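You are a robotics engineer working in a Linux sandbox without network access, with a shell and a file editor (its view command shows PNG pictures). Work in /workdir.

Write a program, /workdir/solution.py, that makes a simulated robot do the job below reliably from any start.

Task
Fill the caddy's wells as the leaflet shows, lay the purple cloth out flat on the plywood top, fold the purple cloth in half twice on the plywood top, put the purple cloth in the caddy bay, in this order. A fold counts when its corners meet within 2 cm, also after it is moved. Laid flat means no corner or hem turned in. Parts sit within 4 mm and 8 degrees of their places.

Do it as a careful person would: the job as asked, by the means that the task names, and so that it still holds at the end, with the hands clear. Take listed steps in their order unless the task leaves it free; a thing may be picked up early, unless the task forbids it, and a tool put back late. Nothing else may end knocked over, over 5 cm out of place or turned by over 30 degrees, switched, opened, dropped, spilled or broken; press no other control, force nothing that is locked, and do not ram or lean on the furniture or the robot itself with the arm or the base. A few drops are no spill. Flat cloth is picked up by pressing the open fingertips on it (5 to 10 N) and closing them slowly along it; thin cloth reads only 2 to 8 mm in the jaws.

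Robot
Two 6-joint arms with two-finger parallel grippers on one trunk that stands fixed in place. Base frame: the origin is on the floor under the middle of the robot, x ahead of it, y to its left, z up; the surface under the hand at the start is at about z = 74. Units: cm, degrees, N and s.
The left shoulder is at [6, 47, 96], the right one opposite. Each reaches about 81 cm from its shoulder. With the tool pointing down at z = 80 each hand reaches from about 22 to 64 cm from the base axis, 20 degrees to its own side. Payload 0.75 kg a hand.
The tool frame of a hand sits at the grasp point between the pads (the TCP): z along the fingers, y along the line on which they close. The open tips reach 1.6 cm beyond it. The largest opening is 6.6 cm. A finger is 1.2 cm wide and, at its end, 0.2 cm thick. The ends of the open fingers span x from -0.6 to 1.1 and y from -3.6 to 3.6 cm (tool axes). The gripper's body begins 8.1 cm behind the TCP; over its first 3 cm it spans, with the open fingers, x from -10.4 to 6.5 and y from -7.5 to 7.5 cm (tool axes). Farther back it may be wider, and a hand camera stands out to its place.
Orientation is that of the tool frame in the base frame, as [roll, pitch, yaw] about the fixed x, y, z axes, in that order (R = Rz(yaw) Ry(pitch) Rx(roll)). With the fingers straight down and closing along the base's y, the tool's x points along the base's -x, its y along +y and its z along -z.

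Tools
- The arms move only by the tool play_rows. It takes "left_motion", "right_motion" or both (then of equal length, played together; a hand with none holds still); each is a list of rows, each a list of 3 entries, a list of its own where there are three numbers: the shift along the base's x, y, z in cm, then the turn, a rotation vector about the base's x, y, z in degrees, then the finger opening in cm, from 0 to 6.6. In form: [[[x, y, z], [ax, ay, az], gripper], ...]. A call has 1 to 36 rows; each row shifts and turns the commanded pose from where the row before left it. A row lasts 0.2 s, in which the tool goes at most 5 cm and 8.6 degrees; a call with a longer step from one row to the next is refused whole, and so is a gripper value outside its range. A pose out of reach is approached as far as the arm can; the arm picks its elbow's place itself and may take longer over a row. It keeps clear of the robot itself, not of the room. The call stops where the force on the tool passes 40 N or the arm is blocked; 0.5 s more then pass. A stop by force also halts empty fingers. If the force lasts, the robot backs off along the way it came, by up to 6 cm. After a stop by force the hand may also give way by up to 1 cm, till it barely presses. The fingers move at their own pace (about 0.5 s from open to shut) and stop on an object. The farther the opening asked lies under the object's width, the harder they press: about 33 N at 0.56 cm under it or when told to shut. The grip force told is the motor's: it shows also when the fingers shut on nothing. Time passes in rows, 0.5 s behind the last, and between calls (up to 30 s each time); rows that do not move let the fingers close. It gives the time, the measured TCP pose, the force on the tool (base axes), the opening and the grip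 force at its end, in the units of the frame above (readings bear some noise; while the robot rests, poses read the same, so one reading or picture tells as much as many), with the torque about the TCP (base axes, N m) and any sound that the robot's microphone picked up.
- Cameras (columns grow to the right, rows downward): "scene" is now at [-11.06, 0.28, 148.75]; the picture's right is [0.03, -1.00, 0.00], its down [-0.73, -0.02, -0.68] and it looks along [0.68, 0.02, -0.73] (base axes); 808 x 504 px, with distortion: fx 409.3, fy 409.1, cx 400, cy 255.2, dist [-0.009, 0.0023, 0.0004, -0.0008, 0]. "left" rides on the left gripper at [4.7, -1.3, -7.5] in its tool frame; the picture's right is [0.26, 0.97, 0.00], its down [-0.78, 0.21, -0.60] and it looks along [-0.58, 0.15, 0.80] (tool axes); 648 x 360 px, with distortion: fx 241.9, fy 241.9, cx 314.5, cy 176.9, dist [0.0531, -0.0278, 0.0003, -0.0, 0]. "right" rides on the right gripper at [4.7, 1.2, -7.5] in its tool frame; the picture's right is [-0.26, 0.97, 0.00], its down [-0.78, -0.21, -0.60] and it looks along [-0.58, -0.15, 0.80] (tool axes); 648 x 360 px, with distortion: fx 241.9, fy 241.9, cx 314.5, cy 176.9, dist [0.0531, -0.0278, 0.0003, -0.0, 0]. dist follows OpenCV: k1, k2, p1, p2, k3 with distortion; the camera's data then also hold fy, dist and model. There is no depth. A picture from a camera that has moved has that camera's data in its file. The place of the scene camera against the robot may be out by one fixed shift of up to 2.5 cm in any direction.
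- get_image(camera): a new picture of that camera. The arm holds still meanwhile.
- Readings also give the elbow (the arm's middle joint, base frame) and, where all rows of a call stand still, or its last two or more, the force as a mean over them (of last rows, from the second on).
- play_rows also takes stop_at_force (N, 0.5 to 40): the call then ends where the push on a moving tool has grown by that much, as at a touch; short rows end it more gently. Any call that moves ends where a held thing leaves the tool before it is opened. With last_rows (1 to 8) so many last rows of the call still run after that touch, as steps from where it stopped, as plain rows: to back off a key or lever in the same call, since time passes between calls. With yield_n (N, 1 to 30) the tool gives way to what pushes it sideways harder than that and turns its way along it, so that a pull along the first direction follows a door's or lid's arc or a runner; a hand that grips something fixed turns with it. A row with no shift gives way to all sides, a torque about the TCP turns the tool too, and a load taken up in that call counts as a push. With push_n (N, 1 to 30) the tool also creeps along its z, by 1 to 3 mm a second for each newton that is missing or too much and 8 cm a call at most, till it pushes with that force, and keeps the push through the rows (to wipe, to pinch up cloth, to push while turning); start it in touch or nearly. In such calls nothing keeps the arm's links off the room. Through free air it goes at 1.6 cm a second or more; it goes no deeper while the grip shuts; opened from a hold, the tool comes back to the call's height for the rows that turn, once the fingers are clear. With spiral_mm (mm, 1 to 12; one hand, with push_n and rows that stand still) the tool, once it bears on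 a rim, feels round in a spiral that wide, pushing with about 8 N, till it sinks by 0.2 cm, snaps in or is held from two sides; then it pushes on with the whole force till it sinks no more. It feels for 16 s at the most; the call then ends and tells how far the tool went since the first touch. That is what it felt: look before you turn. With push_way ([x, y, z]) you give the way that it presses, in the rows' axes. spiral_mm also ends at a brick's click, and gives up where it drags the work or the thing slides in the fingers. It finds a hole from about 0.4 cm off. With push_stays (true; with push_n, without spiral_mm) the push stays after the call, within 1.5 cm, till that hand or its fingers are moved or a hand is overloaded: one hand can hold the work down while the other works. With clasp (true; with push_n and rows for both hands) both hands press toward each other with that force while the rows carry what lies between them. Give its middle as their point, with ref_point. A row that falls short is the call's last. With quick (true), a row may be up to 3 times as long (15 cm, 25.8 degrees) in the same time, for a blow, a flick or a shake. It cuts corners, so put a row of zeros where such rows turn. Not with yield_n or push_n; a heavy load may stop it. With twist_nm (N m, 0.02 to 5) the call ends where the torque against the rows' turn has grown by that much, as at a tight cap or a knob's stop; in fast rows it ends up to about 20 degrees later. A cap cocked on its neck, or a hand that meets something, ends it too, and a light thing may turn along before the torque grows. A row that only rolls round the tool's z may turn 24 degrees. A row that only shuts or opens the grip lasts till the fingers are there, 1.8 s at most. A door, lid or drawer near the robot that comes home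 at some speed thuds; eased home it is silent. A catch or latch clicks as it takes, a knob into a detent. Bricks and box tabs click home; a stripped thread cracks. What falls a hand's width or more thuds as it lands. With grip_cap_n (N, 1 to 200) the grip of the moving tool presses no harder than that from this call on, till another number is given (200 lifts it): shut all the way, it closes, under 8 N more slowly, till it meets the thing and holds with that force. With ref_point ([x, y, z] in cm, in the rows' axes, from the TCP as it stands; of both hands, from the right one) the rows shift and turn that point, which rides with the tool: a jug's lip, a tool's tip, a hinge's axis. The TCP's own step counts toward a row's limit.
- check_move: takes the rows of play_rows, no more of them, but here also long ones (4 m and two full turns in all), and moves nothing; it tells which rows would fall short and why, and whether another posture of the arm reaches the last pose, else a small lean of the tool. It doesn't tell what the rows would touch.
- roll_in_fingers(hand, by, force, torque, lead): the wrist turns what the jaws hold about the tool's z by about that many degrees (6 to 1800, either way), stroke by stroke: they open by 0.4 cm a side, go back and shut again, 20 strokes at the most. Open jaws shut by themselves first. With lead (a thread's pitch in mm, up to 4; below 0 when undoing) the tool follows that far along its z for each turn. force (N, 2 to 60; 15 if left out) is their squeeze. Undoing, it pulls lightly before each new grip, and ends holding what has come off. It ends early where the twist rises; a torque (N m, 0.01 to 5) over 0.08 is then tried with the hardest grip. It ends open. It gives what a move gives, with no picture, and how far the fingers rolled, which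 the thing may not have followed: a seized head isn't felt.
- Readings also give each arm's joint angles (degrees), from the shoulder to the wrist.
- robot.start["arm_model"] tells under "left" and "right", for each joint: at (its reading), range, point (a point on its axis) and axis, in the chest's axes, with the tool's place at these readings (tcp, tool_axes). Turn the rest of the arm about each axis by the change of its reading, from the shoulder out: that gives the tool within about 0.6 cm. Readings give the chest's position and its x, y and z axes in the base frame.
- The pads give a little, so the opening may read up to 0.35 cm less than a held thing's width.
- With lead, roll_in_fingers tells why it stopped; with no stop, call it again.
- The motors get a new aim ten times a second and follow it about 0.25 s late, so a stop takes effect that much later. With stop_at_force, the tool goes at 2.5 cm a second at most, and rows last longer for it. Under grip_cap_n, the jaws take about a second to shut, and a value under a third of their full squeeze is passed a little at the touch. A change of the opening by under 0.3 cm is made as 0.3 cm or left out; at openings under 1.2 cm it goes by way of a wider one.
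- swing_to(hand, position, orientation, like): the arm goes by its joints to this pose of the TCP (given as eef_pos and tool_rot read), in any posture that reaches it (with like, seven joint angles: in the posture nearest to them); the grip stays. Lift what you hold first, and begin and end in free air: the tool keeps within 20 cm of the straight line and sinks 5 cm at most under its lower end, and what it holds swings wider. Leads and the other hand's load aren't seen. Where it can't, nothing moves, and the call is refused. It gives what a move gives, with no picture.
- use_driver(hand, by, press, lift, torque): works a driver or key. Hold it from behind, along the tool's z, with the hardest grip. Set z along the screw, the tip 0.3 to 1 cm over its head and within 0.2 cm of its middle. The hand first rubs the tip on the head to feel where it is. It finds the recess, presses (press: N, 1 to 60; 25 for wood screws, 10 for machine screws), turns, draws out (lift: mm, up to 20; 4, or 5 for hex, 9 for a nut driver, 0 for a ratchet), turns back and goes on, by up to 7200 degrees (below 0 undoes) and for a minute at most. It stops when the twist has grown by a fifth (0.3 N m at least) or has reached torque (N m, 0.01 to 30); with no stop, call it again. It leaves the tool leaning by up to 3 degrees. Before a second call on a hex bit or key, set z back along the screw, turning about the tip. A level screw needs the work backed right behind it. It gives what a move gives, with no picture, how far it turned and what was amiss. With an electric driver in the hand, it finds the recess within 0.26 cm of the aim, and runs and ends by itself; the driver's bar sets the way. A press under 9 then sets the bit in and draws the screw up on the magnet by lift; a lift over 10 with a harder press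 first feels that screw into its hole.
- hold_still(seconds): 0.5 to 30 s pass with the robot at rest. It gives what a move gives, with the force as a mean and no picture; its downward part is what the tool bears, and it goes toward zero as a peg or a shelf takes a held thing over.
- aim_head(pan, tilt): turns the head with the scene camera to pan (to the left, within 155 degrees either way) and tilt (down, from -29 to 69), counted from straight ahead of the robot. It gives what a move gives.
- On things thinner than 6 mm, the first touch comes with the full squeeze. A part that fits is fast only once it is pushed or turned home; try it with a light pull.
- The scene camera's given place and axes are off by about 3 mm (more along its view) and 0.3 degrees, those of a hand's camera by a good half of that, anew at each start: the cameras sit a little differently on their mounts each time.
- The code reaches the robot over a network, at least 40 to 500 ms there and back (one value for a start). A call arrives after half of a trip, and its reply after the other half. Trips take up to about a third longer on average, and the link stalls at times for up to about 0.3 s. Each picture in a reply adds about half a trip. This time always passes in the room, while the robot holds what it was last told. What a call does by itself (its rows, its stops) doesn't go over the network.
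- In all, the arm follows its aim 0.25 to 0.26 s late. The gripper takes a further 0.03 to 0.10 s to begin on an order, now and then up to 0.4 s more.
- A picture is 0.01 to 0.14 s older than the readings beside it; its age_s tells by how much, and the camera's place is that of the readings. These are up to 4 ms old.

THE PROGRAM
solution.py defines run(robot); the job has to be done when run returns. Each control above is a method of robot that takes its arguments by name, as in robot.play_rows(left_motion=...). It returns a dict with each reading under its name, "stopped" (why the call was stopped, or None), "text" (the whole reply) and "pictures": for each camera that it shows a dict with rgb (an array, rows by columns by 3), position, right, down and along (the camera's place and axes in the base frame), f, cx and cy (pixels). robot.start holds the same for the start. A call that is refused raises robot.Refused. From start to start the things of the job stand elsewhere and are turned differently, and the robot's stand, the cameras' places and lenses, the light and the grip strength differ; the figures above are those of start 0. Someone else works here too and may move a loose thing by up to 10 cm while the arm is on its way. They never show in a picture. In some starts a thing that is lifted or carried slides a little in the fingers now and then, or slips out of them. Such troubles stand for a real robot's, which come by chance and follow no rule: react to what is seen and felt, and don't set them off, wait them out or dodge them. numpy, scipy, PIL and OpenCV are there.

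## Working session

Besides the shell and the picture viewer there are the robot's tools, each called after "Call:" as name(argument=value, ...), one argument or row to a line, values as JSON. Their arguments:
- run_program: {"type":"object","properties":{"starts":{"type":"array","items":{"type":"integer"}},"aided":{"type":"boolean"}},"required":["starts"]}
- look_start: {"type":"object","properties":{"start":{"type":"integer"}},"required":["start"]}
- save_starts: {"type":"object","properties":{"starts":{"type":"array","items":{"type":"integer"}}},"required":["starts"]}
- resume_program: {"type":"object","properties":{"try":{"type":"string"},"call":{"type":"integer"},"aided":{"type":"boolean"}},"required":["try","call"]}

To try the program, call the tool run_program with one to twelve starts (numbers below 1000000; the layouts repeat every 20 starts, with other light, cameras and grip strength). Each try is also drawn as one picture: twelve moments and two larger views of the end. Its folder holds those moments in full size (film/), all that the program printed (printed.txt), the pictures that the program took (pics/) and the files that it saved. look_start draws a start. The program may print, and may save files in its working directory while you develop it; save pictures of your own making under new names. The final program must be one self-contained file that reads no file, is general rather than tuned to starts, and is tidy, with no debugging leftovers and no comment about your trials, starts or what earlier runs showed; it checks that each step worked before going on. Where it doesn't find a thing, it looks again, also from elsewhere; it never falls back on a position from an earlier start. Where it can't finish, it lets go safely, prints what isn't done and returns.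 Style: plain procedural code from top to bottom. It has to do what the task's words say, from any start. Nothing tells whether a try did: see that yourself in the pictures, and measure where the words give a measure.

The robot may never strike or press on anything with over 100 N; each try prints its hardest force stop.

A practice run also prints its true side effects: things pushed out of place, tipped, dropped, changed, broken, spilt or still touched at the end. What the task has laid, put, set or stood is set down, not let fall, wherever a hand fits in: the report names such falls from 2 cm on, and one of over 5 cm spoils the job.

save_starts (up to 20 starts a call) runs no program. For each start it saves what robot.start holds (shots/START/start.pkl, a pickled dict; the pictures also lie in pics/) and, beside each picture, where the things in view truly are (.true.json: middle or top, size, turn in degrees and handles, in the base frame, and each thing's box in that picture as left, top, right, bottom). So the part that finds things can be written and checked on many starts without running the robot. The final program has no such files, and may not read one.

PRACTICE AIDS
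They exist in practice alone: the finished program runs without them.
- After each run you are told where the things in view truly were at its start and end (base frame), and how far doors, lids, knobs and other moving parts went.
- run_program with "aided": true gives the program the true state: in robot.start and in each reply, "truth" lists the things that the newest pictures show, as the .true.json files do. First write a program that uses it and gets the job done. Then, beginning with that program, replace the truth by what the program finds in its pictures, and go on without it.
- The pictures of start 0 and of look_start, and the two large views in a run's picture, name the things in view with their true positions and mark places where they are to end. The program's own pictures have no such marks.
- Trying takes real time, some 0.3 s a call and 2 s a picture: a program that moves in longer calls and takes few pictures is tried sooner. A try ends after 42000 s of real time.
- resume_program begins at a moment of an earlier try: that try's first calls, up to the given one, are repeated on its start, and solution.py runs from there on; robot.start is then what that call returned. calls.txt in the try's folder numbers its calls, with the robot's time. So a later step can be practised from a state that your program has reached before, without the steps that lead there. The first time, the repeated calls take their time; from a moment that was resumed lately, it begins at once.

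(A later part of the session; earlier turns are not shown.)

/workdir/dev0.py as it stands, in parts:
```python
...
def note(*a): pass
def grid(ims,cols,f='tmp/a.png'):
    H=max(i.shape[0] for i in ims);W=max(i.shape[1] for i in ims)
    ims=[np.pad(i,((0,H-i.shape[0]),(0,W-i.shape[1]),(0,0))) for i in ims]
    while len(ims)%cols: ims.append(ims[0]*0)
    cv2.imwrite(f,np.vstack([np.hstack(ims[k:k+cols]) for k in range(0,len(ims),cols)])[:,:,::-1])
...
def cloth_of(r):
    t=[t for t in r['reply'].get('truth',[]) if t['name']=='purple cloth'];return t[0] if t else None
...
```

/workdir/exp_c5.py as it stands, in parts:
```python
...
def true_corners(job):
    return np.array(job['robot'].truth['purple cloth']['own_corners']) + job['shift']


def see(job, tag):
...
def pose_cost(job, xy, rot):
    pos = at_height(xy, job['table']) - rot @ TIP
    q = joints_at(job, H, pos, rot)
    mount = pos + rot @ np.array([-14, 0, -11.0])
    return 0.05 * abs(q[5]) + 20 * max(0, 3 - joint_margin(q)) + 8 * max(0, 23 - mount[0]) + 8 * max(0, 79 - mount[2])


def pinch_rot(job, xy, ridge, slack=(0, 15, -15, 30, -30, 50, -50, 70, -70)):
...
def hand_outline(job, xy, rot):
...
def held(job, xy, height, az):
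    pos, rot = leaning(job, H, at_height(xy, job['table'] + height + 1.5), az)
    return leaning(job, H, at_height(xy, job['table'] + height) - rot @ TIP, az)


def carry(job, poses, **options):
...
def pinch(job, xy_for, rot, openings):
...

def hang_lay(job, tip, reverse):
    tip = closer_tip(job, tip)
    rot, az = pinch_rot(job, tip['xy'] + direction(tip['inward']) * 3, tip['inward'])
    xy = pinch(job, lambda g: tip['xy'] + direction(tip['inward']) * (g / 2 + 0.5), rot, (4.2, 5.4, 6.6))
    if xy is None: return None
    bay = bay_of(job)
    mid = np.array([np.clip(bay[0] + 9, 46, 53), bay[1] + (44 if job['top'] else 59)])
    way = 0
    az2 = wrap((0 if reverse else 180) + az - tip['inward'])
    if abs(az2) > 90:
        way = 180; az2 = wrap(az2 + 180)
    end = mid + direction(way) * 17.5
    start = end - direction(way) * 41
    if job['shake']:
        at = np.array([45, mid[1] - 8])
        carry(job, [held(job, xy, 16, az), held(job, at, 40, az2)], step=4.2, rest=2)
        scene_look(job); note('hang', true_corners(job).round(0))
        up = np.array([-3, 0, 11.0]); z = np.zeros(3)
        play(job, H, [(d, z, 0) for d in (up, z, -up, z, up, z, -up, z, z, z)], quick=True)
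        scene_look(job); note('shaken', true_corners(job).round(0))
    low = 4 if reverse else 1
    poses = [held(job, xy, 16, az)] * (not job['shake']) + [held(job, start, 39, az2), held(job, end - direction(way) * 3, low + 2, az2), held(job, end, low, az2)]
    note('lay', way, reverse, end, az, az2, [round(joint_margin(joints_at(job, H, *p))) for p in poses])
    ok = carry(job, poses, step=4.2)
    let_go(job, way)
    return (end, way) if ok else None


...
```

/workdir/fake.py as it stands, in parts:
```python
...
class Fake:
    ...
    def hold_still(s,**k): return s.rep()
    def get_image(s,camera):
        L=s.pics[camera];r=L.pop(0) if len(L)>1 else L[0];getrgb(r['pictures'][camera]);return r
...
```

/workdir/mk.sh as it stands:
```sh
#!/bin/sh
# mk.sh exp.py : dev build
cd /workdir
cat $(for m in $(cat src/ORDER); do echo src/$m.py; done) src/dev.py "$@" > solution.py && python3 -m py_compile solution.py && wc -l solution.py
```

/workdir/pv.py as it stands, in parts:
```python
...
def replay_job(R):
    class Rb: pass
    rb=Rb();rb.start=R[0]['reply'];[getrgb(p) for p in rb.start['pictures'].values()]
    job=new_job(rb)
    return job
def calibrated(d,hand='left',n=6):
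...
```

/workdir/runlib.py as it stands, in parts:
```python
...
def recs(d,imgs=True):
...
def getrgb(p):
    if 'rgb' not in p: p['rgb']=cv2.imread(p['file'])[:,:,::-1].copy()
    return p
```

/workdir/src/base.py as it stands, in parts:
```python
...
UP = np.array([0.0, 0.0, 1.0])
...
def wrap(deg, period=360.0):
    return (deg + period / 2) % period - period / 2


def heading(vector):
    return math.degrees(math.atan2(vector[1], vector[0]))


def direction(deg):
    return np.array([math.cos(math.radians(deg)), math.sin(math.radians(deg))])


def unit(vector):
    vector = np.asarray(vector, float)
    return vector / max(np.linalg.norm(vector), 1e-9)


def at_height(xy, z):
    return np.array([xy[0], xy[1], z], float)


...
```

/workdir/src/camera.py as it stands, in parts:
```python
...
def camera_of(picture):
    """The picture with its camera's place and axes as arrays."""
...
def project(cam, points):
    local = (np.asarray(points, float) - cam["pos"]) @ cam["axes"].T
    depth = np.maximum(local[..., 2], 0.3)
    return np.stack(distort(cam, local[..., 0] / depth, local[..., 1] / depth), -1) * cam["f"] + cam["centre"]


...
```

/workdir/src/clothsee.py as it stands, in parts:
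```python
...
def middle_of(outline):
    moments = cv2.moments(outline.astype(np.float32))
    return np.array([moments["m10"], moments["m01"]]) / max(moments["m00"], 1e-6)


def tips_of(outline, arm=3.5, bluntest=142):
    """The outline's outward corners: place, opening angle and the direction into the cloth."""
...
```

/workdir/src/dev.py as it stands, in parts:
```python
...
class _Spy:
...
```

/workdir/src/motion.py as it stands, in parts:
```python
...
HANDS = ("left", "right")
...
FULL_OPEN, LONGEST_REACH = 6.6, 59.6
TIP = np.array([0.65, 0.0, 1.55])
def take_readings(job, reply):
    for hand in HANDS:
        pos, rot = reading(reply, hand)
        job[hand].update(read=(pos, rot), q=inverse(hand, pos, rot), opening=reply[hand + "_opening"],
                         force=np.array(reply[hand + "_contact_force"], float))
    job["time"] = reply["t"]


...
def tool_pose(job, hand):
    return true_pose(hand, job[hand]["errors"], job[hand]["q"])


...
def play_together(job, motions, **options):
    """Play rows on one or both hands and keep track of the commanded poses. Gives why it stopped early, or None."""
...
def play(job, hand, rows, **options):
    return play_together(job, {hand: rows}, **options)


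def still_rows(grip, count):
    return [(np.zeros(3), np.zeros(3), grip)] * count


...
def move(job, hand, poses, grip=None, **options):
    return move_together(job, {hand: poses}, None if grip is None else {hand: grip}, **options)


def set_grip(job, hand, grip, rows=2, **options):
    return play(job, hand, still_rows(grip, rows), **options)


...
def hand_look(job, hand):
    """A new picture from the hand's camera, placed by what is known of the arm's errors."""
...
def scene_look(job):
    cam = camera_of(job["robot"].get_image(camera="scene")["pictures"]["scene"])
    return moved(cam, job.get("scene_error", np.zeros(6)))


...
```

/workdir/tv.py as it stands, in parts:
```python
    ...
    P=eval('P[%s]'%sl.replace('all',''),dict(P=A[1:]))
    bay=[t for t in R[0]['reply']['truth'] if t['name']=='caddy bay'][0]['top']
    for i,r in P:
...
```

View /workdir/start0/pics/000_scene.png

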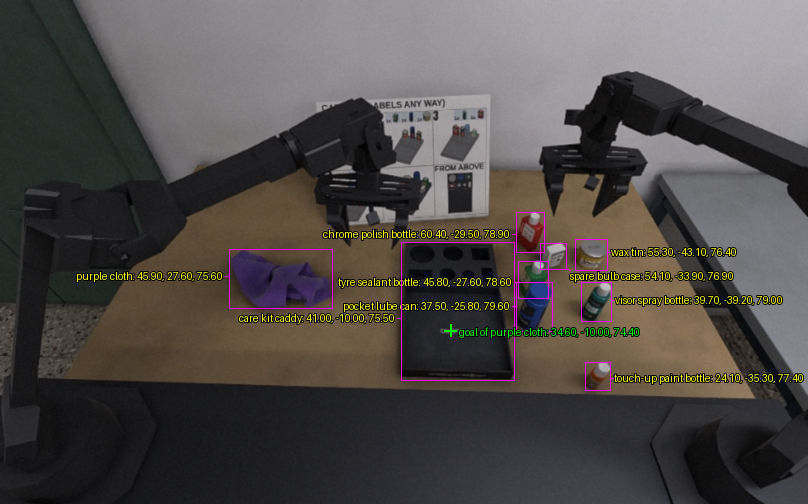

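```bash
cd /workdir; cat runlib.py mont.py; tail -30 runs/010_start1/log.txt | cut -c1-330; ls runs/010_start1/pics | grep png | tail -14; sed -n 60,100p runs/010_start1/calls.txt | cut -c1-200
```

```text
import pickle,glob,cv2,numpy as np,os
def recs(d,imgs=True):
    out=[]
    with open(d+'/rec.pkl','rb') as f:
        while True:
            try: out.append(pickle.load(f))
            except Exception: break
    for cam in ('scene','left','right'):
        files=sorted(glob.glob(f'{d}/pics/*_{cam}.png'),key=lambda s:int(os.path.basename(s).split('_')[0]))
        rs=[r for r in out if cam in r['reply']['pictures']]
        if len(files)>len(rs): files=files[-len(rs):] if rs else []
        for r,f in zip(rs,files):
            r['reply']['pictures'][cam]['file']=f
            if imgs: r['reply']['pictures'][cam]['rgb']=cv2.imread(f)[:,:,::-1].copy()
    return out
def getrgb(p):
    if 'rgb' not in p: p['rgb']=cv2.imread(p['file'])[:,:,::-1].copy()
    return p
import sys,cv2,numpy as np
# usage: mont.py out cols scale files...
out,cols,sc=sys.argv[1],int(sys.argv[2]),float(sys.argv[3])
import os,glob
if os.path.exists(out): os.remove(out)
ims=[]
for f in sys.argv[4:]:
    crop=None
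    if '@' in f: f,c=f.split('@'); crop=list(map(int,c.split(',')))
    im=cv2.imread(f)
    if crop: im=im[crop[1]:crop[3],crop[0]:crop[2]]
    im=cv2.resize(im,None,fx=sc,fy=sc,interpolation=cv2.INTER_CUBIC if sc>1 else cv2.INTER_AREA)
    cv2.putText(im,f.split('/')[-1][:-4],(3,12),0,0.42,(0,255,255),1)
    ims.append(im)
H=max(i.shape[0] for i in ims);W=max(i.shape[1] for i in ims)
ims=[np.pad(i,((0,H-i.shape[0]),(0,W-i.shape[1]),(0,0))) for i in ims]
while len(ims)%cols: ims.append(ims[0]*0)
cv2.imwrite(out,np.vstack([np.hstack(ims[k:k+cols]) for k in range(0,len(ims),cols)]))
[54 101 701] slid [-0.16, -1.94, -0.24] 3.4
[57 104 715] SEE 3 open 0.83 area 0.81 top 77.1 [[62.2, 30.4, 74.2], [46.7, 32.7, 74.1], [62.2, 57.7, 74.1], [86.1, 40.8, 74.7]] sides [26.1, 15.7, 29.4, 29.3]
[57 104 715] square support 58.44 long 40.45 [(np.float64(1.5), True), (np.float64(0.5), True), (np.float64(0.5), True), (np.float64(11.3), False)]
[59 108 723] closer edge -0.22
[59 108 723] drag shut [66.51, 29.67] way 245.13 need 25.66 room 24.0 tip 180
[61 113 754] slid [0.79, 2.45, -0.09] 3.5
[64 117 769] SEE 4 open 0.78 area 0.79 top 77.1 [[53.1, 10.1, 74.1], [38.2, 15.9, 74.1], [57.9, 37.8, 74.1], [76.8, 18.9, 74.4]] sides [25.3, 16.0, 29.5, 26.7]
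[64 117 769] square support 54.81 long 39.82 [(np.float64(3.8), False), (np.float64(0.4), True), (np.float64(0.3), True), (np.float64(11.0), False)]
[66 120 775] closer edge 0.17
[66 120 775] drag shut [52.11, 28.7] way 104.15 need 33.09 room 30.0 tip 180
[68 126 811] slid [-0.16, -1.89, -0.23] 4.0
[71 130 825] SEE 5 open 1.0 area 0.97 top 74.9 [[46.9, 22.9, 74.3], [29.9, 46.8, 74.1], [53.7, 63.9, 74.1], [70.7, 39.7, 74.7]] sides [29.1, 29.3, 29.3, 29.6]
[71 130 825] square support 97.94 long 41.5 [(np.float64(0.8), True), (np.float64(0.4), True), (np.float64(0.8), True), (np.float64(0.6), True)]
[71 130 825] flat sides [29.97, 30.1]
[73 132 832] closer edge 0.3
[73 132 832] fold mode 1 way 36.0 cost 4.11 -54.0 0 [38.38, 34.85] high 6
[75 141 905] pinch 0 from 5.0 [39.91, 35.96] pressed [-0.91, 1.07, 0.06] opening 0.24 dt 7.2
[76 144 927] carried 0.24
[77 144 930] halfway [[44.2, 34.8, 74.1], [42.9, 45.1, 74.1], [52.5, 63.2, 74.1], [69.9, 39.3, 74.7]]
[78 146 948] carried 0.24
[79 146 950] before release [[50.7, 42.4, 74.4], [50.0, 50.3, 75.1], [52.4, 63.2, 74.1], [70.0, 39.3, 74.7]]
[83 151 975] SEE fold1 open 0.45 area 0.44 top 76.9 [[50.7, 42.4, 74.4], [50.1, 50.3, 75.0], [52.4, 63.2, 74.1], [70.0, 39.3, 74.7]] sides [19.5, 7.9, 13.1, 29.7]
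[87 156 990] closer edge 0.3
[87 156 990] fold mode 1 way -54.0 cost 25.61 36.0 20 [48.31, 60.31] high 6
[89 166 1056] pinch 0 from 5.0 [49.43, 58.77] pressed [0.12, -0.29, 0.13] opening 0.28 dt 7.7
[90 168 1076] carried 0.32
[91 168 1078] halfway [[50.5, 44.5, 74.4], [55.8, 46.7, 74.7], [55.6, 63.1, 74.4], [69.3, 41.8, 74.7]]
[92 170 1092] carried 0.32
[93 170 1094] before release [[52.3, 43.8, 74.8], [60.9, 40.5, 75.4], [61.8, 54.1, 74.1], [69.7, 40.9, 74.7]]
[97 176 1115] SEE fold2 open 0.27 area 0.27 top 78.3 [[52.2, 43.9, 74.9], [60.7, 40.5, 75.4], [62.0, 54.3, 74.1], [69.7, 41.0, 74.7]] sides [17.7, 9.2, 13.9, 15.4]
069_left.png
075_scene.png
077_left.png
083_scene.png
085_left.png
090_scene.png
092_scene.png
096_scene.png
098_left.png
100_left.png
105_scene.png
107_scene.png
111_scene.png
113_left.png
60 109.4 s play_rows
61 112.9 s play_rows
62 114.1 s play_rows
63 117.0 s play_rows
64 117.2 s get_image
65 120.2 s play_rows
66 120.3 s get_image
67 122.2 s play_rows
68 126.2 s play_rows
69 127.4 s play_rows
70 130.0 s play_rows
71 130.1 s get_image
72 132.4 s play_rows
73 132.5 s get_image
74 134.2 s play_rows
75 141.4 s play_rows
76 144.0 s play_rows
77 144.1 s get_image
78 146.1 s play_rows
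79 146.2 s get_image
80 147.2 s play_rows
81 148.6 s play_rows
82 150.8 s play_rows
83 150.9 s get_image
84 154.2 s play_rows
85 154.3 s get_image
86 156.0 s play_rows
87 156.1 s get_image
88 157.9 s play_rows
89 165.6 s play_rows
90 168.3 s play_rows
91 168.4 s get_image
92 170.5 s play_rows
93 170.6 s get_image
94 171.7 s play_rows
95 173.1 s play_rows
96 175.6 s play_rows
97 175.7 s get_image
98 178.2 s play_rows
99 178.3 s get_image
```

```bash
cd /workdir; python3 mont.py tmp/a.png 2 1 runs/010_start1/pics/098_left.png runs/010_start1/pics/100_left.png runs/010_start1/pics/113_left.png runs/010_start1/pics/085_left.png $(ls runs/010_start11/pics/*left.png | tail -2); python3 - <<'E'
from dev0 import *
R=recs('runs/010_start1',False)
print([t for t in R[71]['reply']['truth'] if t['name']=='purple cloth'])
print(R[71]['reply'].keys())
E
```

```text
[{'name': 'purple cloth', 'centre': [50.7, 42.5, 74.1], 'corners': [[71.0, 38.9, 74.7], [54.0, 63.1, 74.1], [30.2, 46.0, 74.1], [47.2, 22.1, 74.3]], 'top_z': 74.9, 'own_corners': [[47.2, 22.1, 74.3], [30.2, 46.0, 74.1], [54.0, 63.1, 74.1], [71.0, 38.9, 74.7]], 'lies_open': 1.0}]
dict_keys(['stopped', 'text', 'taken', 'truth', 'pictures'])
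```

View /workdir/tmp/a.png

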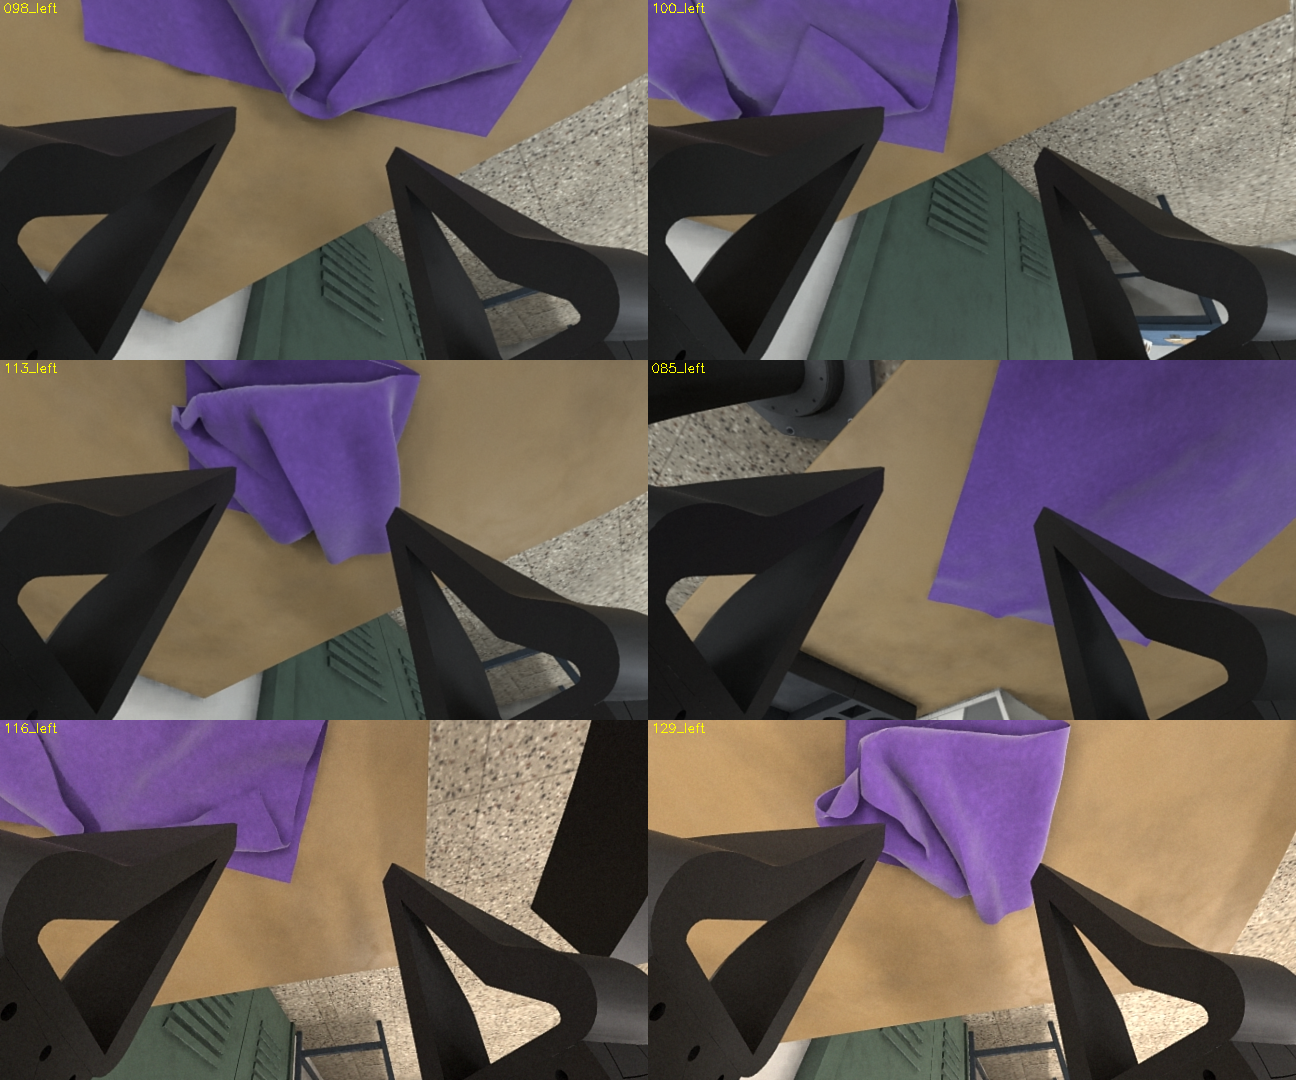

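```bash
cd /workdir; cat pv.py
```

```text
# pv.py run : pinch views. top view of last hand picture with fingertips
from dev0 import *
import glob
def replay_job(R):
    class Rb: pass
    rb=Rb();rb.start=R[0]['reply'];[getrgb(p) for p in rb.start['pictures'].values()]
    job=new_job(rb)
    return job
def calibrated(d,hand='left',n=6):
    f='tmp/cal_%s_%s.pkl'%(d,hand)
    R=recs('runs/'+d,False)
    if os.path.exists(f): return R,pickle.load(open(f,'rb'))
    job=replay_job(R)
    class Rb:
        def aim_head(s,**k): return R[0]['reply']
        def get_image(s,camera):
            r=L[camera].pop(0);getrgb(r['pictures'][camera]);return r
    L={c:[r['reply'] for r in R[1:] if c in r['reply']['pictures']] for c in ('scene','left','right')}
    job['robot']=Rb();find_caddy(job)
    for k in range(n): add_sighting(job,hand_look(job,hand),len(job[hand]['sightings'])>=3)
    del job['robot'];pickle.dump(job,open(f,'wb'));return R,job
def hand_cam(job,r,hand='left'):
    class Rb:
        def get_image(s,camera): getrgb(r['reply']['pictures'][camera]);return r['reply']
    job['robot']=Rb();job[hand]['opening']=6.6;return hand_look(job,hand)
if __name__=='__main__':
    tiles={}
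    for d in sorted(glob.glob('runs/%s_start*'%sys.argv[1])):
        d=d[5:];R,job=calibrated(d);last=None
        for i,r in enumerate(R):
            if 'left' in r['reply']['pictures']: last=r
            if 'push_n' in r['args'] and r['args']['left_motion'][-1][2]==0:
                cam=hand_cam(job,last);take_readings(job,R[i-1]['reply']);pos,rot=tool_pose(job,'left');op=job['left']['opening']
                tips=[pos+rot@(TIP+[0,s*op/2,0]) for s in (-1,1)];m=np.mean(tips,0)
                im,_,_=top_view(cam,cam['rgb'],(m[0]-6,m[0]+6),(m[1]-6,m[1]+6),74.2,0.075);im=np.ascontiguousarray(im[:160,:160])
                im=np.clip(im*(130/max(im.mean(),1)),0,255).astype(np.uint8)
                for s in (-1,1):
                    a,b=[(pos+rot@(TIP+[k*.5,s*op/2,0])-m)[[1,0]]/0.075+80 for k in (-1,1)]
                    cv2.line(im,tuple(a.astype(int).tolist()),tuple(b.astype(int).tolist()),(255,255,0) if tips[(s+1)//2][2]<m[2] else (0,255,255),2)
                im=np.ascontiguousarray(im[::-1,::-1]);o=r['reply']['left_opening'];dt=r['t']-R[i-1]['t']
                roll=np.degrees(np.arcsin(rot[2,1]));pitch=np.degrees(np.arcsin(rot[2,0]))
                cv2.putText(im,'%s:%d o%.2f t%.1f'%(d[9:],i,o,dt),(2,11),0,.4,(255,255,255),1);cv2.putText(im,'r%.1f p%.0f z%.2f'%(roll,pitch,m[2]-74),(2,154),0,.4,(255,255,255),1)
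                tiles.setdefault(o<0.08,[]).append(im)
    out=[]
    for k in tiles:
        out+=tiles[k]
        while len(out)%11: out.append(out[0]*0)
    grid(out,11)
```

```bash
cd /workdir; cat > mkres.py <<'E'
# mkres.py run:call ... -> tmp/res.py with the job state at these calls (for resume experiments on run 010)
from pv import *
import base64
out={}
for a in sys.argv[1:]:
    d,c=a.split(':');c=int(c)
    R,job=calibrated(d)
    j0=replay_job(R)
    for h in HANDS: job[h]['aim']=j0[h]['aim']
    for r in R[1:c+1]:
        if r['name']=='play_rows':
            class Rb:
                def play_rows(s,**k): return r['reply']
            job['robot']=Rb()
            play_together(job,{h:[(np.array(x),np.array(y),g) for x,y,g in r['args'][h+'_motion']] for h in HANDS if h+'_motion' in r['args']},**{k:v for k,v in r['args'].items() if 'motion' not in k})
    job.pop('robot',None)
    bay=np.array([t for t in R[0]['reply']['truth'] if t['name']=='caddy bay'][0]['top'])
    job['shift']=job['caddy']['pos']-(bay+[6.4,0,-.4])
    out[tuple(bay[:2].tolist())]=job;print(a,bay,job['shift'],job['left']['aim'][0],job['left']['read'][0],cloth_of(R[c]))
open('tmp/res.py','w').write('''
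import base64 as _b64
_JOBS = %r


def resumed(robot):
    jobs = _pickle.loads(_b64.b64decode(_JOBS))
    bay = np.array(robot.truth['caddy bay']['top'][:2])
    job = jobs[min(jobs, key=lambda k: np.linalg.norm(bay - k))]
    job['robot'] = robot
    return job
'''%base64.b64encode(pickle.dumps(out)).decode())
E
python3 mkres.py 010_start1:71 010_start11:84 010_start4:82; python3 tv.py 3 330 010_start1:7:8 010_start11:-3:-2 010_start4:-3:-2; grep -n "SEE" runs/010_start11/log.txt runs/010_start4/log.txt | cut -c1-200 | tail -22
```

```text
010_start1:71 [ 44.6 -10.   74.4] [-0.27  0.84  0.  ] [ 33.42  57.39 106.01] [ 32.44  58.01 104.73] {'name': 'purple cloth', 'centre': [50.7, 42.5, 74.1], 'corners': [[71.0, 38.9, 74.7], [54.0, 63.1, 74.1], [30.2, 46.0, 74.1], [47.2, 22.1, 74.3]], 'top_z': 74.9, 'own_corners': [[47.2, 22.1, 74.3], [30.2, 46.0, 74.1], [54.0, 63.1, 74.1], [71.0, 38.9, 74.7]], 'lies_open': 1.0}
010_start11:84 [39.6 -5.  74.4] [ 0.4  -1.08  0.  ] [ 32.54  59.12 105.73] [ 31.52  58.49 104.82] {'name': 'purple cloth', 'centre': [43.9, 35.9, 74.2], 'corners': [[63.4, 41.6, 74.3], [38.4, 56.1, 74.1], [26.8, 35.5, 75.0], [49.3, 15.6, 74.1]], 'top_z': 75.5, 'own_corners': [[49.3, 15.6, 74.1], [63.4, 41.6, 74.3], [38.4, 56.1, 74.1], [31.9, 35.0, 74.1]], 'lies_open': 0.97}
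010_start4:82 [39.6 -5.  74.4] [-0.21 -0.6   0.  ] [ 33.05  58.13 105.66] [ 33.39  57.83 104.93] {'name': 'purple cloth', 'centre': [56.0, 43.4, 74.3], 'corners': [[75.2, 35.2, 74.3], [63.6, 62.3, 74.7], [40.1, 52.7, 74.8], [47.9, 24.6, 74.4]], 'top_z': 76.3, 'own_corners': [[41.3, 52.8, 74.1], [47.9, 24.6, 74.4], [75.2, 35.2, 74.3], [63.6, 62.3, 74.7]], 'lies_open': 0.96}
runs/010_start11/log.txt:15:[26 47 263] SEE 0 open 0.4 area 0.41 top 77.3 [[57.8, 53.0, 74.1], [64.6, 59.1, 75.1], [51.6, 49.5, 74.1], [30.6, 50.5, 74.1]] sides [27.3, 9.2, 16.2, 21.0]
runs/010_start11/log.txt:21:[35 66 460] SEE 1 open 0.47 area 0.47 top 78.8 [[52.8, 56.0, 74.1], [66.5, 55.9, 74.2], [46.1, 51.5, 74.1], [36.7, 49.6, 74.1]] sides [17.3, 13.7, 20.9, 9.6]
runs/010_start11/log.txt:26:[42 81 546] SEE 2 open 0.7 area 0.7 top 76.8 [[50.1, 26.8, 74.1], [67.4, 30.5, 74.9], [40.2, 39.0, 74.1], [35.4, 18.9, 74.1]] sides [16.7, 17.7, 28.5, 20.7]
runs/010_start11/log.txt:31:[49 93 606] SEE 3 open 0.96 area 0.95 top 75.6 [[48.8, 26.4, 74.1], [60.3, 53.3, 74.8], [34.6, 65.8, 74.1], [29.4, 43.4, 74.1]] sides [25.8, 29.3, 28.6, 23.0]
runs/010_start11/log.txt:36:[56 103 640] SEE 4 open 0.96 area 0.95 top 75.6 [[48.8, 26.4, 74.1], [60.3, 53.3, 74.8], [34.6, 65.8, 74.1], [29.4, 43.4, 74.1]] sides [25.8, 29.3, 28.6, 23.0]
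runs/010_start11/log.txt:41:[63 112 676] SEE 5 open 0.96 area 0.95 top 75.5 [[48.8, 26.4, 74.1], [60.3, 53.3, 74.8], [34.6, 65.8, 74.1], [29.4, 43.4, 74.1]] sides [25.8, 29.3, 28.6, 23.0]
runs/010_start11/log.txt:46:[70 122 705] SEE 6 open 0.96 area 0.95 top 75.5 [[48.8, 26.4, 74.1], [60.3, 53.3, 74.8], [34.6, 65.8, 74.1], [29.4, 43.4, 74.1]] sides [25.8, 29.3, 28.6, 23.0]
runs/010_start11/log.txt:51:[77 133 750] SEE 7 open 0.98 area 0.96 top 75.5 [[61.6, 29.8, 74.1], [76.1, 55.7, 74.3], [51.0, 70.4, 73.9], [43.3, 47.8, 74.1]] sides [25.7, 29.7, 29.1, 23.9]
runs/010_start11/log.txt:56:[84 144 801] SEE 8 open 0.97 area 0.94 top 75.5 [[49.7, 14.5, 74.1], [63.8, 40.5, 74.3], [38.8, 55.0, 74.1], [32.3, 33.9, 74.1]] sides [26.1, 29.6, 28.9, 22.1]
runs/010_start11/log.txt:65:[96 171 972] SEE fold1 open 0.46 area 0.45 top 76.6 [[49.1, 32.7, 74.5], [63.0, 38.8, 74.4], [37.8, 53.5, 74.1], [37.4, 44.9, 74.3]] sides [16.9, 15.2, 29.2, 8.6]
runs/010_start11/log.txt:73:[110 192 1096] SEE fold2 open 0.26 area 0.27 top 78.3 [[50.6, 32.7, 74.7], [62.5, 39.4, 74.4], [53.2, 47.7, 74.1], [58.5, 34.3, 74.7]] sides [8.1, 13.7, 12.5, 14.4]
runs/010_start4/log.txt:9:[17 27 77] SEE start open 0.22 area 0.21 top 78.8 [[40.4, 32.6, 74.1], [46.0, 24.5, 74.1], [39.1, 28.3, 77.4], [51.9, 44.3, 74.1]] sides [16.4, 9.8, 8.5, 20.8]
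runs/010_start4/log.txt:17:[31 65 430] SEE 0 open 0.31 area 0.28 top 79.4 [[35.8, 48.6, 74.1], [45.2, 36.9, 74.2], [47.2, 45.6, 74.3], [39.4, 59.1, 74.5]] sides [11.1, 15.0, 8.9, 15.6]
runs/010_start4/log.txt:23:[40 91 673] SEE 1 open 0.4 area 0.43 top 78.3 [[32.1, 51.5, 74.1], [55.8, 45.2, 74.3], [50.7, 57.7, 74.2], [40.5, 55.4, 74.1]] sides [9.3, 24.5, 13.5, 10.5]
runs/010_start4/log.txt:28:[47 106 741] SEE 2 open 0.52 area 0.49 top 77.6 [[30.8, 25.0, 74.1], [52.4, 21.3, 74.3], [47.8, 36.3, 74.4], [38.2, 33.1, 74.1]] sides [11.0, 21.9, 15.7, 10.1]
runs/010_start4/log.txt:33:[54 120 808] SEE 3 open 0.58 area 0.57 top 77.7 [[30.7, 40.3, 74.1], [55.3, 35.4, 74.4], [45.6, 57.3, 74.2], [37.6, 50.0, 74.1]] sides [11.9, 25.1, 24.0, 10.8]
runs/010_start4/log.txt:38:[61 134 872] SEE 4 open 0.76 area 0.75 top 76.7 [[40.7, 29.5, 74.1], [61.9, 13.6, 74.3], [59.6, 39.3, 74.1], [39.2, 46.9, 74.8]] sides [17.5, 26.5, 25.8, 21.8]
runs/010_start4/log.txt:43:[68 148 944] SEE 5 open 0.76 area 0.76 top 77.1 [[53.0, 56.9, 74.1], [51.7, 30.6, 74.3], [70.2, 44.8, 74.1], [69.1, 67.5, 74.7]] sides [19.3, 26.3, 23.3, 22.7]
runs/010_start4/log.txt:48:[75 160 1009] SEE 6 open 0.86 area 0.84 top 76.0 [[38.2, 54.3, 74.1], [32.6, 30.7, 74.4], [60.1, 39.8, 74.4], [50.3, 67.2, 74.7]] sides [17.7, 24.3, 29.0, 29.1]
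runs/010_start4/log.txt:53:[82 172 1050] SEE 7 open 0.96 area 0.93 top 76.3 [[41.1, 52.2, 74.1], [47.7, 24.0, 74.4], [75.0, 34.6, 74.3], [63.4, 61.7, 74.7]] sides [24.2, 29.0, 29.3, 29.5]
runs/010_start4/log.txt:63:[94 198 1188] SEE fold1 open 0.42 area 0.41 top 77.0 [[52.0, 37.5, 74.6], [47.1, 25.3, 74.4], [74.7, 35.4, 74.3], [58.8, 40.6, 76.7]] sides [7.8, 13.1, 29.4, 16.9]
runs/010_start4/log.txt:71:[108 221 1366] SEE fold2 open 0.2 area 0.2 top 79.1 [[50.4, 35.3, 74.3], [47.1, 25.7, 74.4], [59.1, 35.2, 74.8], [46.6, 33.3, 74.4]] sides [4.3, 10.2, 15.3, 12.6]
```

```bash
cd /workdir; python3 - <<'E'
s=open('exp_c5.py').read()
head=s[:s.index('def hang_lay')]
open('exp_common.py','w').write(head)
E
cat > exp_f1.py <<'E'


def tc(job):
    return true_corners(job)[:, :2]


def peek(job, tag, scene=False):
    hand_look(job, H)
    if scene: scene_look(job)
    pos, rot = tool_pose(job, H)
    note('PEEK', tag, 'tip', (pos + rot @ TIP).round(1), 'o', job[H]['opening'], true_corners(job).round(1))


def tip_pose(job, xy, height, az):
    return held(job, xy, height, az)


def scoop(job, corner, inward, az, opening, outer, anchored):
    u = direction(inward)
    xy = corner + u * (opening / 2 + outer)
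    pos, rot = held(job, xy, 0.0, az)
    pos = pos + UP * abs(rot[2, 0]) * 0.5
    move(job, H, [(pos + 9 * UP, rot)], grip=opening, step=4.5, turn=8)
    move(job, H, [(pos + 3 * UP, rot), (pos + 0.2 * UP, rot)], grip=opening, step=2.5, rest=1)
    peek(job, 'down')
    shift = at_height(u * anchored * opening / 2 / 5, 0)
    play(job, H, still_rows(opening, 2) + [(shift, np.zeros(3), g) for g in np.linspace(opening, 0, 6)[1:]] + still_rows(0, 1), push_n=6, push_way=[0, 0, -1])
    if job[H]['grip'] > 0 or job[H]['opening'] > 1.2: set_grip(job, H, 0, 1)
    peek(job, 'pinched')
    pos, rot = tool_pose(job, H)
    return (pos + rot @ TIP)[:2]


def best_az(job, xy, goal, inward, turn):
    return min((wrap(inward + s) for s in (90, -90)), key=lambda a: pose_cost(job, xy, held(job, xy, 0, a)[1]) + pose_cost(job, goal, held(job, goal, 0, a + turn)[1]) + 0.2 * abs(a + turn / 2))


def corner_over(job, a, d, inward, outward, opening, outer, anchored, high, g):
    turn = wrap(outward - inward)
    c = tc(job)
    az = best_az(job, c[a], c[d], inward, turn)
    note('corner', a, d, 'inward', inward, 'outward', outward, 'az', az, 'turn', turn)
    xy = scoop(job, c[a], inward, az, opening, outer, anchored)
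    if job[H]['opening'] < 0.08:
        note('no hold'); move(job, H, [held(job, xy, 10, az)], grip=FULL_OPEN); return False
    goal = tc(job)[d] - direction(outward) * g
    path = [held(job, xy + (goal - xy) * s, z, az + turn * s) for s, z in ((0.12, 0.45 * high), (0.3, 0.9 * high), (0.5, high), (0.7, 0.9 * high), (0.9, 0.5 * high), (1, 1.2))]
    carry(job, path[:3], step=2); peek(job, 'top', True)
    carry(job, path[3:], step=2, rest=2); peek(job, 'there', True)
    set_grip(job, H, 2.5, 2); peek(job, 'opened')
    move(job, H, [held(job, goal + direction(outward) * 1.5, 1.5, az + turn), held(job, goal + direction(outward) * 4, 4, az + turn), held(job, goal + direction(outward) * 3, 11, az + turn)], step=2, rest=1)
    set_grip(job, H, FULL_OPEN, 1)
    peek(job, 'released')
    job['az'] = float(np.clip(az + turn, -100, 100))
    return True


def run(robot):
    robot = _Spy(robot)
    robot.get_image(camera='scene')
    if 'caddy bay' not in robot.truth: note('truth', list(robot.truth))
    job = resumed(robot)
    take_readings(job, robot.hold_still(seconds=0.5))
    c = tc(job)
    a, d, b, e = 0, 1, 3, 2
    way = heading(c[d] - c[a]); side = wrap(heading(c[b] - c[a]) - way)
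    corner_over(job, a, d, way + side / 2, way - side / 2, 4.6, -0.3, 0.5, 10, 3.5)
    o = see(job, 'A')
    c = tc(job)
    inward = heading(middle_of(o) - c[b])
    tips = sorted(tips_of(o, 3.5, 130), key=lambda k: np.linalg.norm(k['xy'] - c[b]))
    note('B tip', tips[0], c[b])
    if np.linalg.norm(tips[0]['xy'] - c[b]) < 3: inward = tips[0]['inward']
    corner_over(job, b, e, inward, way + side / 2, 4.6, -0.3, 0.5, 10, 3.5)
    o = see(job, 'B')
    c = tc(job)
    note('gaps', np.linalg.norm(c[a] - c[d]), np.linalg.norm(c[b] - c[e]))
    for k in (d, e):
        hand_outline(job, c[k] + unit(middle_of(o) - c[k]) * 3, pinch_rot(job, c[k], way)[0])
E
./mk.sh tmp/res.py exp_common.py exp_f1.py
```

```text
1193 solution.py
```

Call:
resume_program(
  try="010_start1",
  call=71,
  aided=true,
)

```text
start 1: the program ran to its end; ended at 175 s after 42 calls; force stops 0; side effects: none; picture: runs/011_start1/film.png
truly, at the start (base frame, cm): wax tin middle [49.6, -29.5, 76.4], turned -86.0 degrees; pocket lube can middle [69.6, -33.7, 79.6], turned -148.0 degrees; tyre sealant bottle middle [36.4, -26.4, 78.6], turned -109.0 degrees; chrome polish bottle middle [53.6, -41.4, 78.9], turned -84.0 degrees; visor spray bottle middle [41.5, -46.8, 79.0], turned -127.0 degrees; touch-up paint bottle middle [40.9, -34.1, 77.4], turned -115.0 degrees; spare bulb case middle [65.3, -26.2, 76.9], turned -170.0 degrees; purple cloth middle [45.6, 29.3, 76.3], its own corners [[40.9, 27.5, 74.1], [48.2, 20.4, 74.1], [40.1, 25.0, 78.2], [50.5, 41.7, 74.3]], 21% lying open; plywood top top [66.0, 0.0, 74.0], turned -90.0 degrees; caddy bay top [44.6, -10.0, 74.4], turned -90.0 degrees
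truly, at the end (base frame, cm): wax tin middle [49.6, -29.5, 76.4], turned -86.0 degrees; pocket lube can middle [69.6, -33.7, 79.6], turned -148.0 degrees; tyre sealant bottle middle [36.4, -26.4, 78.6], turned -109.0 degrees; chrome polish bottle middle [53.6, -41.4, 78.9], turned -84.0 degrees; visor spray bottle middle [41.5, -46.8, 79.0], turned -127.0 degrees; touch-up paint bottle middle [40.9, -34.1, 77.4], turned -115.0 degrees; spare bulb case middle [65.3, -26.2, 76.9], turned -170.0 degrees; purple cloth middle [46.5, 47.7, 74.4], its own corners [[38.0, 37.6, 74.5], [30.2, 44.8, 74.1], [54.3, 61.6, 74.1], [53.8, 57.1, 76.3]], 47% lying open; plywood top top [66.0, 0.0, 74.0], turned -90.0 degrees; caddy bay top [44.6, -10.0, 74.4], turned -90.0 degrees
```

```bash
cd /workdir; cut -c1-260 runs/011_start1/log.txt; ls runs/011_start1/pics | grep png | tr '\n' ' '
```

```text
[2 131 550] corner 0 1 inward 80.32 outward 170.53 az -9.68 turn 90.21
[5 136 562] PEEK down tip [46.4, 25.6, 74.1] o 4.65 [[46.9, 22.8, 74.0], [29.9, 46.8, 74.1], [53.7, 63.9, 74.1], [70.7, 39.7, 74.7]]
[7 138 580] PEEK pinched tip [46.7, 26.2, 74.1] o 0.17 [[47.8, 25.5, 74.0], [29.8, 44.9, 74.1], [53.2, 62.7, 74.1], [70.6, 38.9, 74.7]]
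[8 141 605] carried 0.17
[10 141 609] PEEK top tip [39.7, 35.9, 82.8] o 0.17 [[40.2, 34.4, 82.4], [29.6, 45.2, 74.1], [53.5, 62.5, 74.1], [63.5, 35.4, 74.7]]
[11 144 629] carried 0.17
[13 144 633] PEEK there tip [33.6, 44.9, 75.1] o 0.17 [[35.1, 44.4, 75.3], [29.4, 45.5, 74.1], [53.9, 62.2, 74.1], [56.9, 34.1, 74.7]]
[15 146 645] PEEK opened tip [33.6, 45.0, 75.1] o 2.45 [[36.2, 44.4, 75.4], [29.5, 45.5, 74.1], [53.9, 62.2, 74.1], [56.9, 34.1, 74.7]]
[18 150 662] PEEK released tip [29.8, 45.6, 84.1] o 6.61 [[31.0, 42.3, 74.5], [29.4, 45.4, 74.1], [53.9, 62.2, 74.1], [56.9, 34.1, 74.7]]
[20 152 666] SEE A open 0.61 area 0.58 top 77.1 [[31.0, 42.3, 74.5], [29.4, 45.4, 74.1], [53.9, 62.2, 74.1], [56.9, 34.1, 74.7]] sides [27.2, 3.5, 29.7, 28.3]
[20 152 666] B tip {'xy': array([56.98993258, 34.782318  ]), 'angle': 104.47350967211571, 'inward': np.float64(126.91737349559669), 'index': 315} [56.93, 34.14]
[20 152 666] corner 3 2 inward 126.92 outward 80.32 az 36.92 turn -46.6
[23 156 677] PEEK down tip [55.7, 36.4, 74.0] o 4.58 [[31.0, 42.3, 74.5], [29.4, 45.4, 74.1], [53.9, 62.2, 74.1], [57.0, 34.0, 74.0]]
[25 158 693] PEEK pinched tip [55.5, 36.5, 74.0] o 0.28 [[30.7, 41.0, 74.1], [29.4, 45.5, 74.1], [54.6, 61.5, 74.1], [55.5, 36.0, 74.0]]
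[26 161 707] carried 0.28
[28 161 711] PEEK top tip [53.9, 48.0, 81.7] o 0.28 [[33.0, 38.1, 74.1], [29.4, 45.5, 74.1], [54.2, 62.0, 74.1], [53.9, 47.4, 81.1]]
[29 164 733] carried 0.28
[31 164 738] PEEK there tip [53.0, 58.7, 74.3] o 0.28 [[37.8, 38.5, 74.5], [29.9, 45.6, 74.1], [53.8, 62.9, 74.1], [52.9, 57.8, 74.2]]
[33 166 754] PEEK opened tip [53.2, 58.9, 74.2] o 2.48 [[37.7, 38.5, 74.5], [29.9, 45.6, 74.1], [53.7, 62.0, 74.1], [52.9, 56.9, 74.2]]
[36 169 770] PEEK released tip [53.3, 61.7, 82.5] o 6.61 [[37.7, 38.4, 74.5], [29.9, 45.6, 74.1], [54.0, 62.4, 74.1], [53.5, 57.9, 76.3]]
[38 171 775] SEE B open 0.47 area 0.45 top 76.3 [[37.7, 38.4, 74.5], [29.9, 45.6, 74.1], [54.0, 62.4, 74.1], [53.5, 57.9, 76.3]] sides [25.2, 10.6, 29.4, 5.0]
[38 171 775] gaps 10.62 4.53
088_scene.png 089_scene.png 093_left.png 096_left.png 098_left.png 099_scene.png 101_left.png 102_scene.png 104_left.png 107_left.png 109_scene.png 112_left.png 114_left.png 117_left.png 118_scene.png 120_left.png 121_scene.png 123_left.png 126_left.png 128_scene.png 130_left.png 132_left.png 
```

```bash
cd /workdir; cat > fv.py <<'E'
# fv.py run [cols]: all pictures of a fold try; scene as zoomed top views, hand pictures cropped
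from dev0 import *
d=sys.argv[1];cols=int(sys.argv[2]) if len(sys.argv)>2 else 5;sl=sys.argv[3] if len(sys.argv)>3 else '0:'
R=recs('runs/'+d,False);out=[];W,Hh=300,250
for i,r in enumerate(R):
    if i==0: continue
    for c,p in r['reply']['pictures'].items():
        if 'file' not in p: continue
        cam=camera_of(getrgb(p));t=cloth_of(r)
        if c=='scene':
            m=np.array(t['centre']) if t else np.array([45,40,74]);u,v=project(cam,m).astype(int)
            u=int(np.clip(u,120,688));v=int(np.clip(v,100,404))
            im=cv2.resize(cam['rgb'][v-100:v+100,u-120:u+120],(W,Hh),interpolation=cv2.INTER_CUBIC)
            if t:
                for j,q in enumerate(t['own_corners']): cv2.circle(im,tuple(((project(cam,np.array(q))-[u-120,v-100])*W/240).astype(int).tolist()),2,(0,255,0),-1)
        else: im=cv2.resize(cam['rgb'][:300,130:490],(W,Hh),interpolation=cv2.INTER_AREA)
        im=np.ascontiguousarray(np.clip(im*(140/max(np.percentile(im.mean(2),75),1)),0,255).astype(np.uint8))
        cv2.putText(im,str(i),(3,12),0,.45,(255,255,0),1);out.append(im)
grid(eval('out[%s]'%sl),cols)
E
python3 fv.py 011_start1 5 1:21
```

```text
(no output)
```

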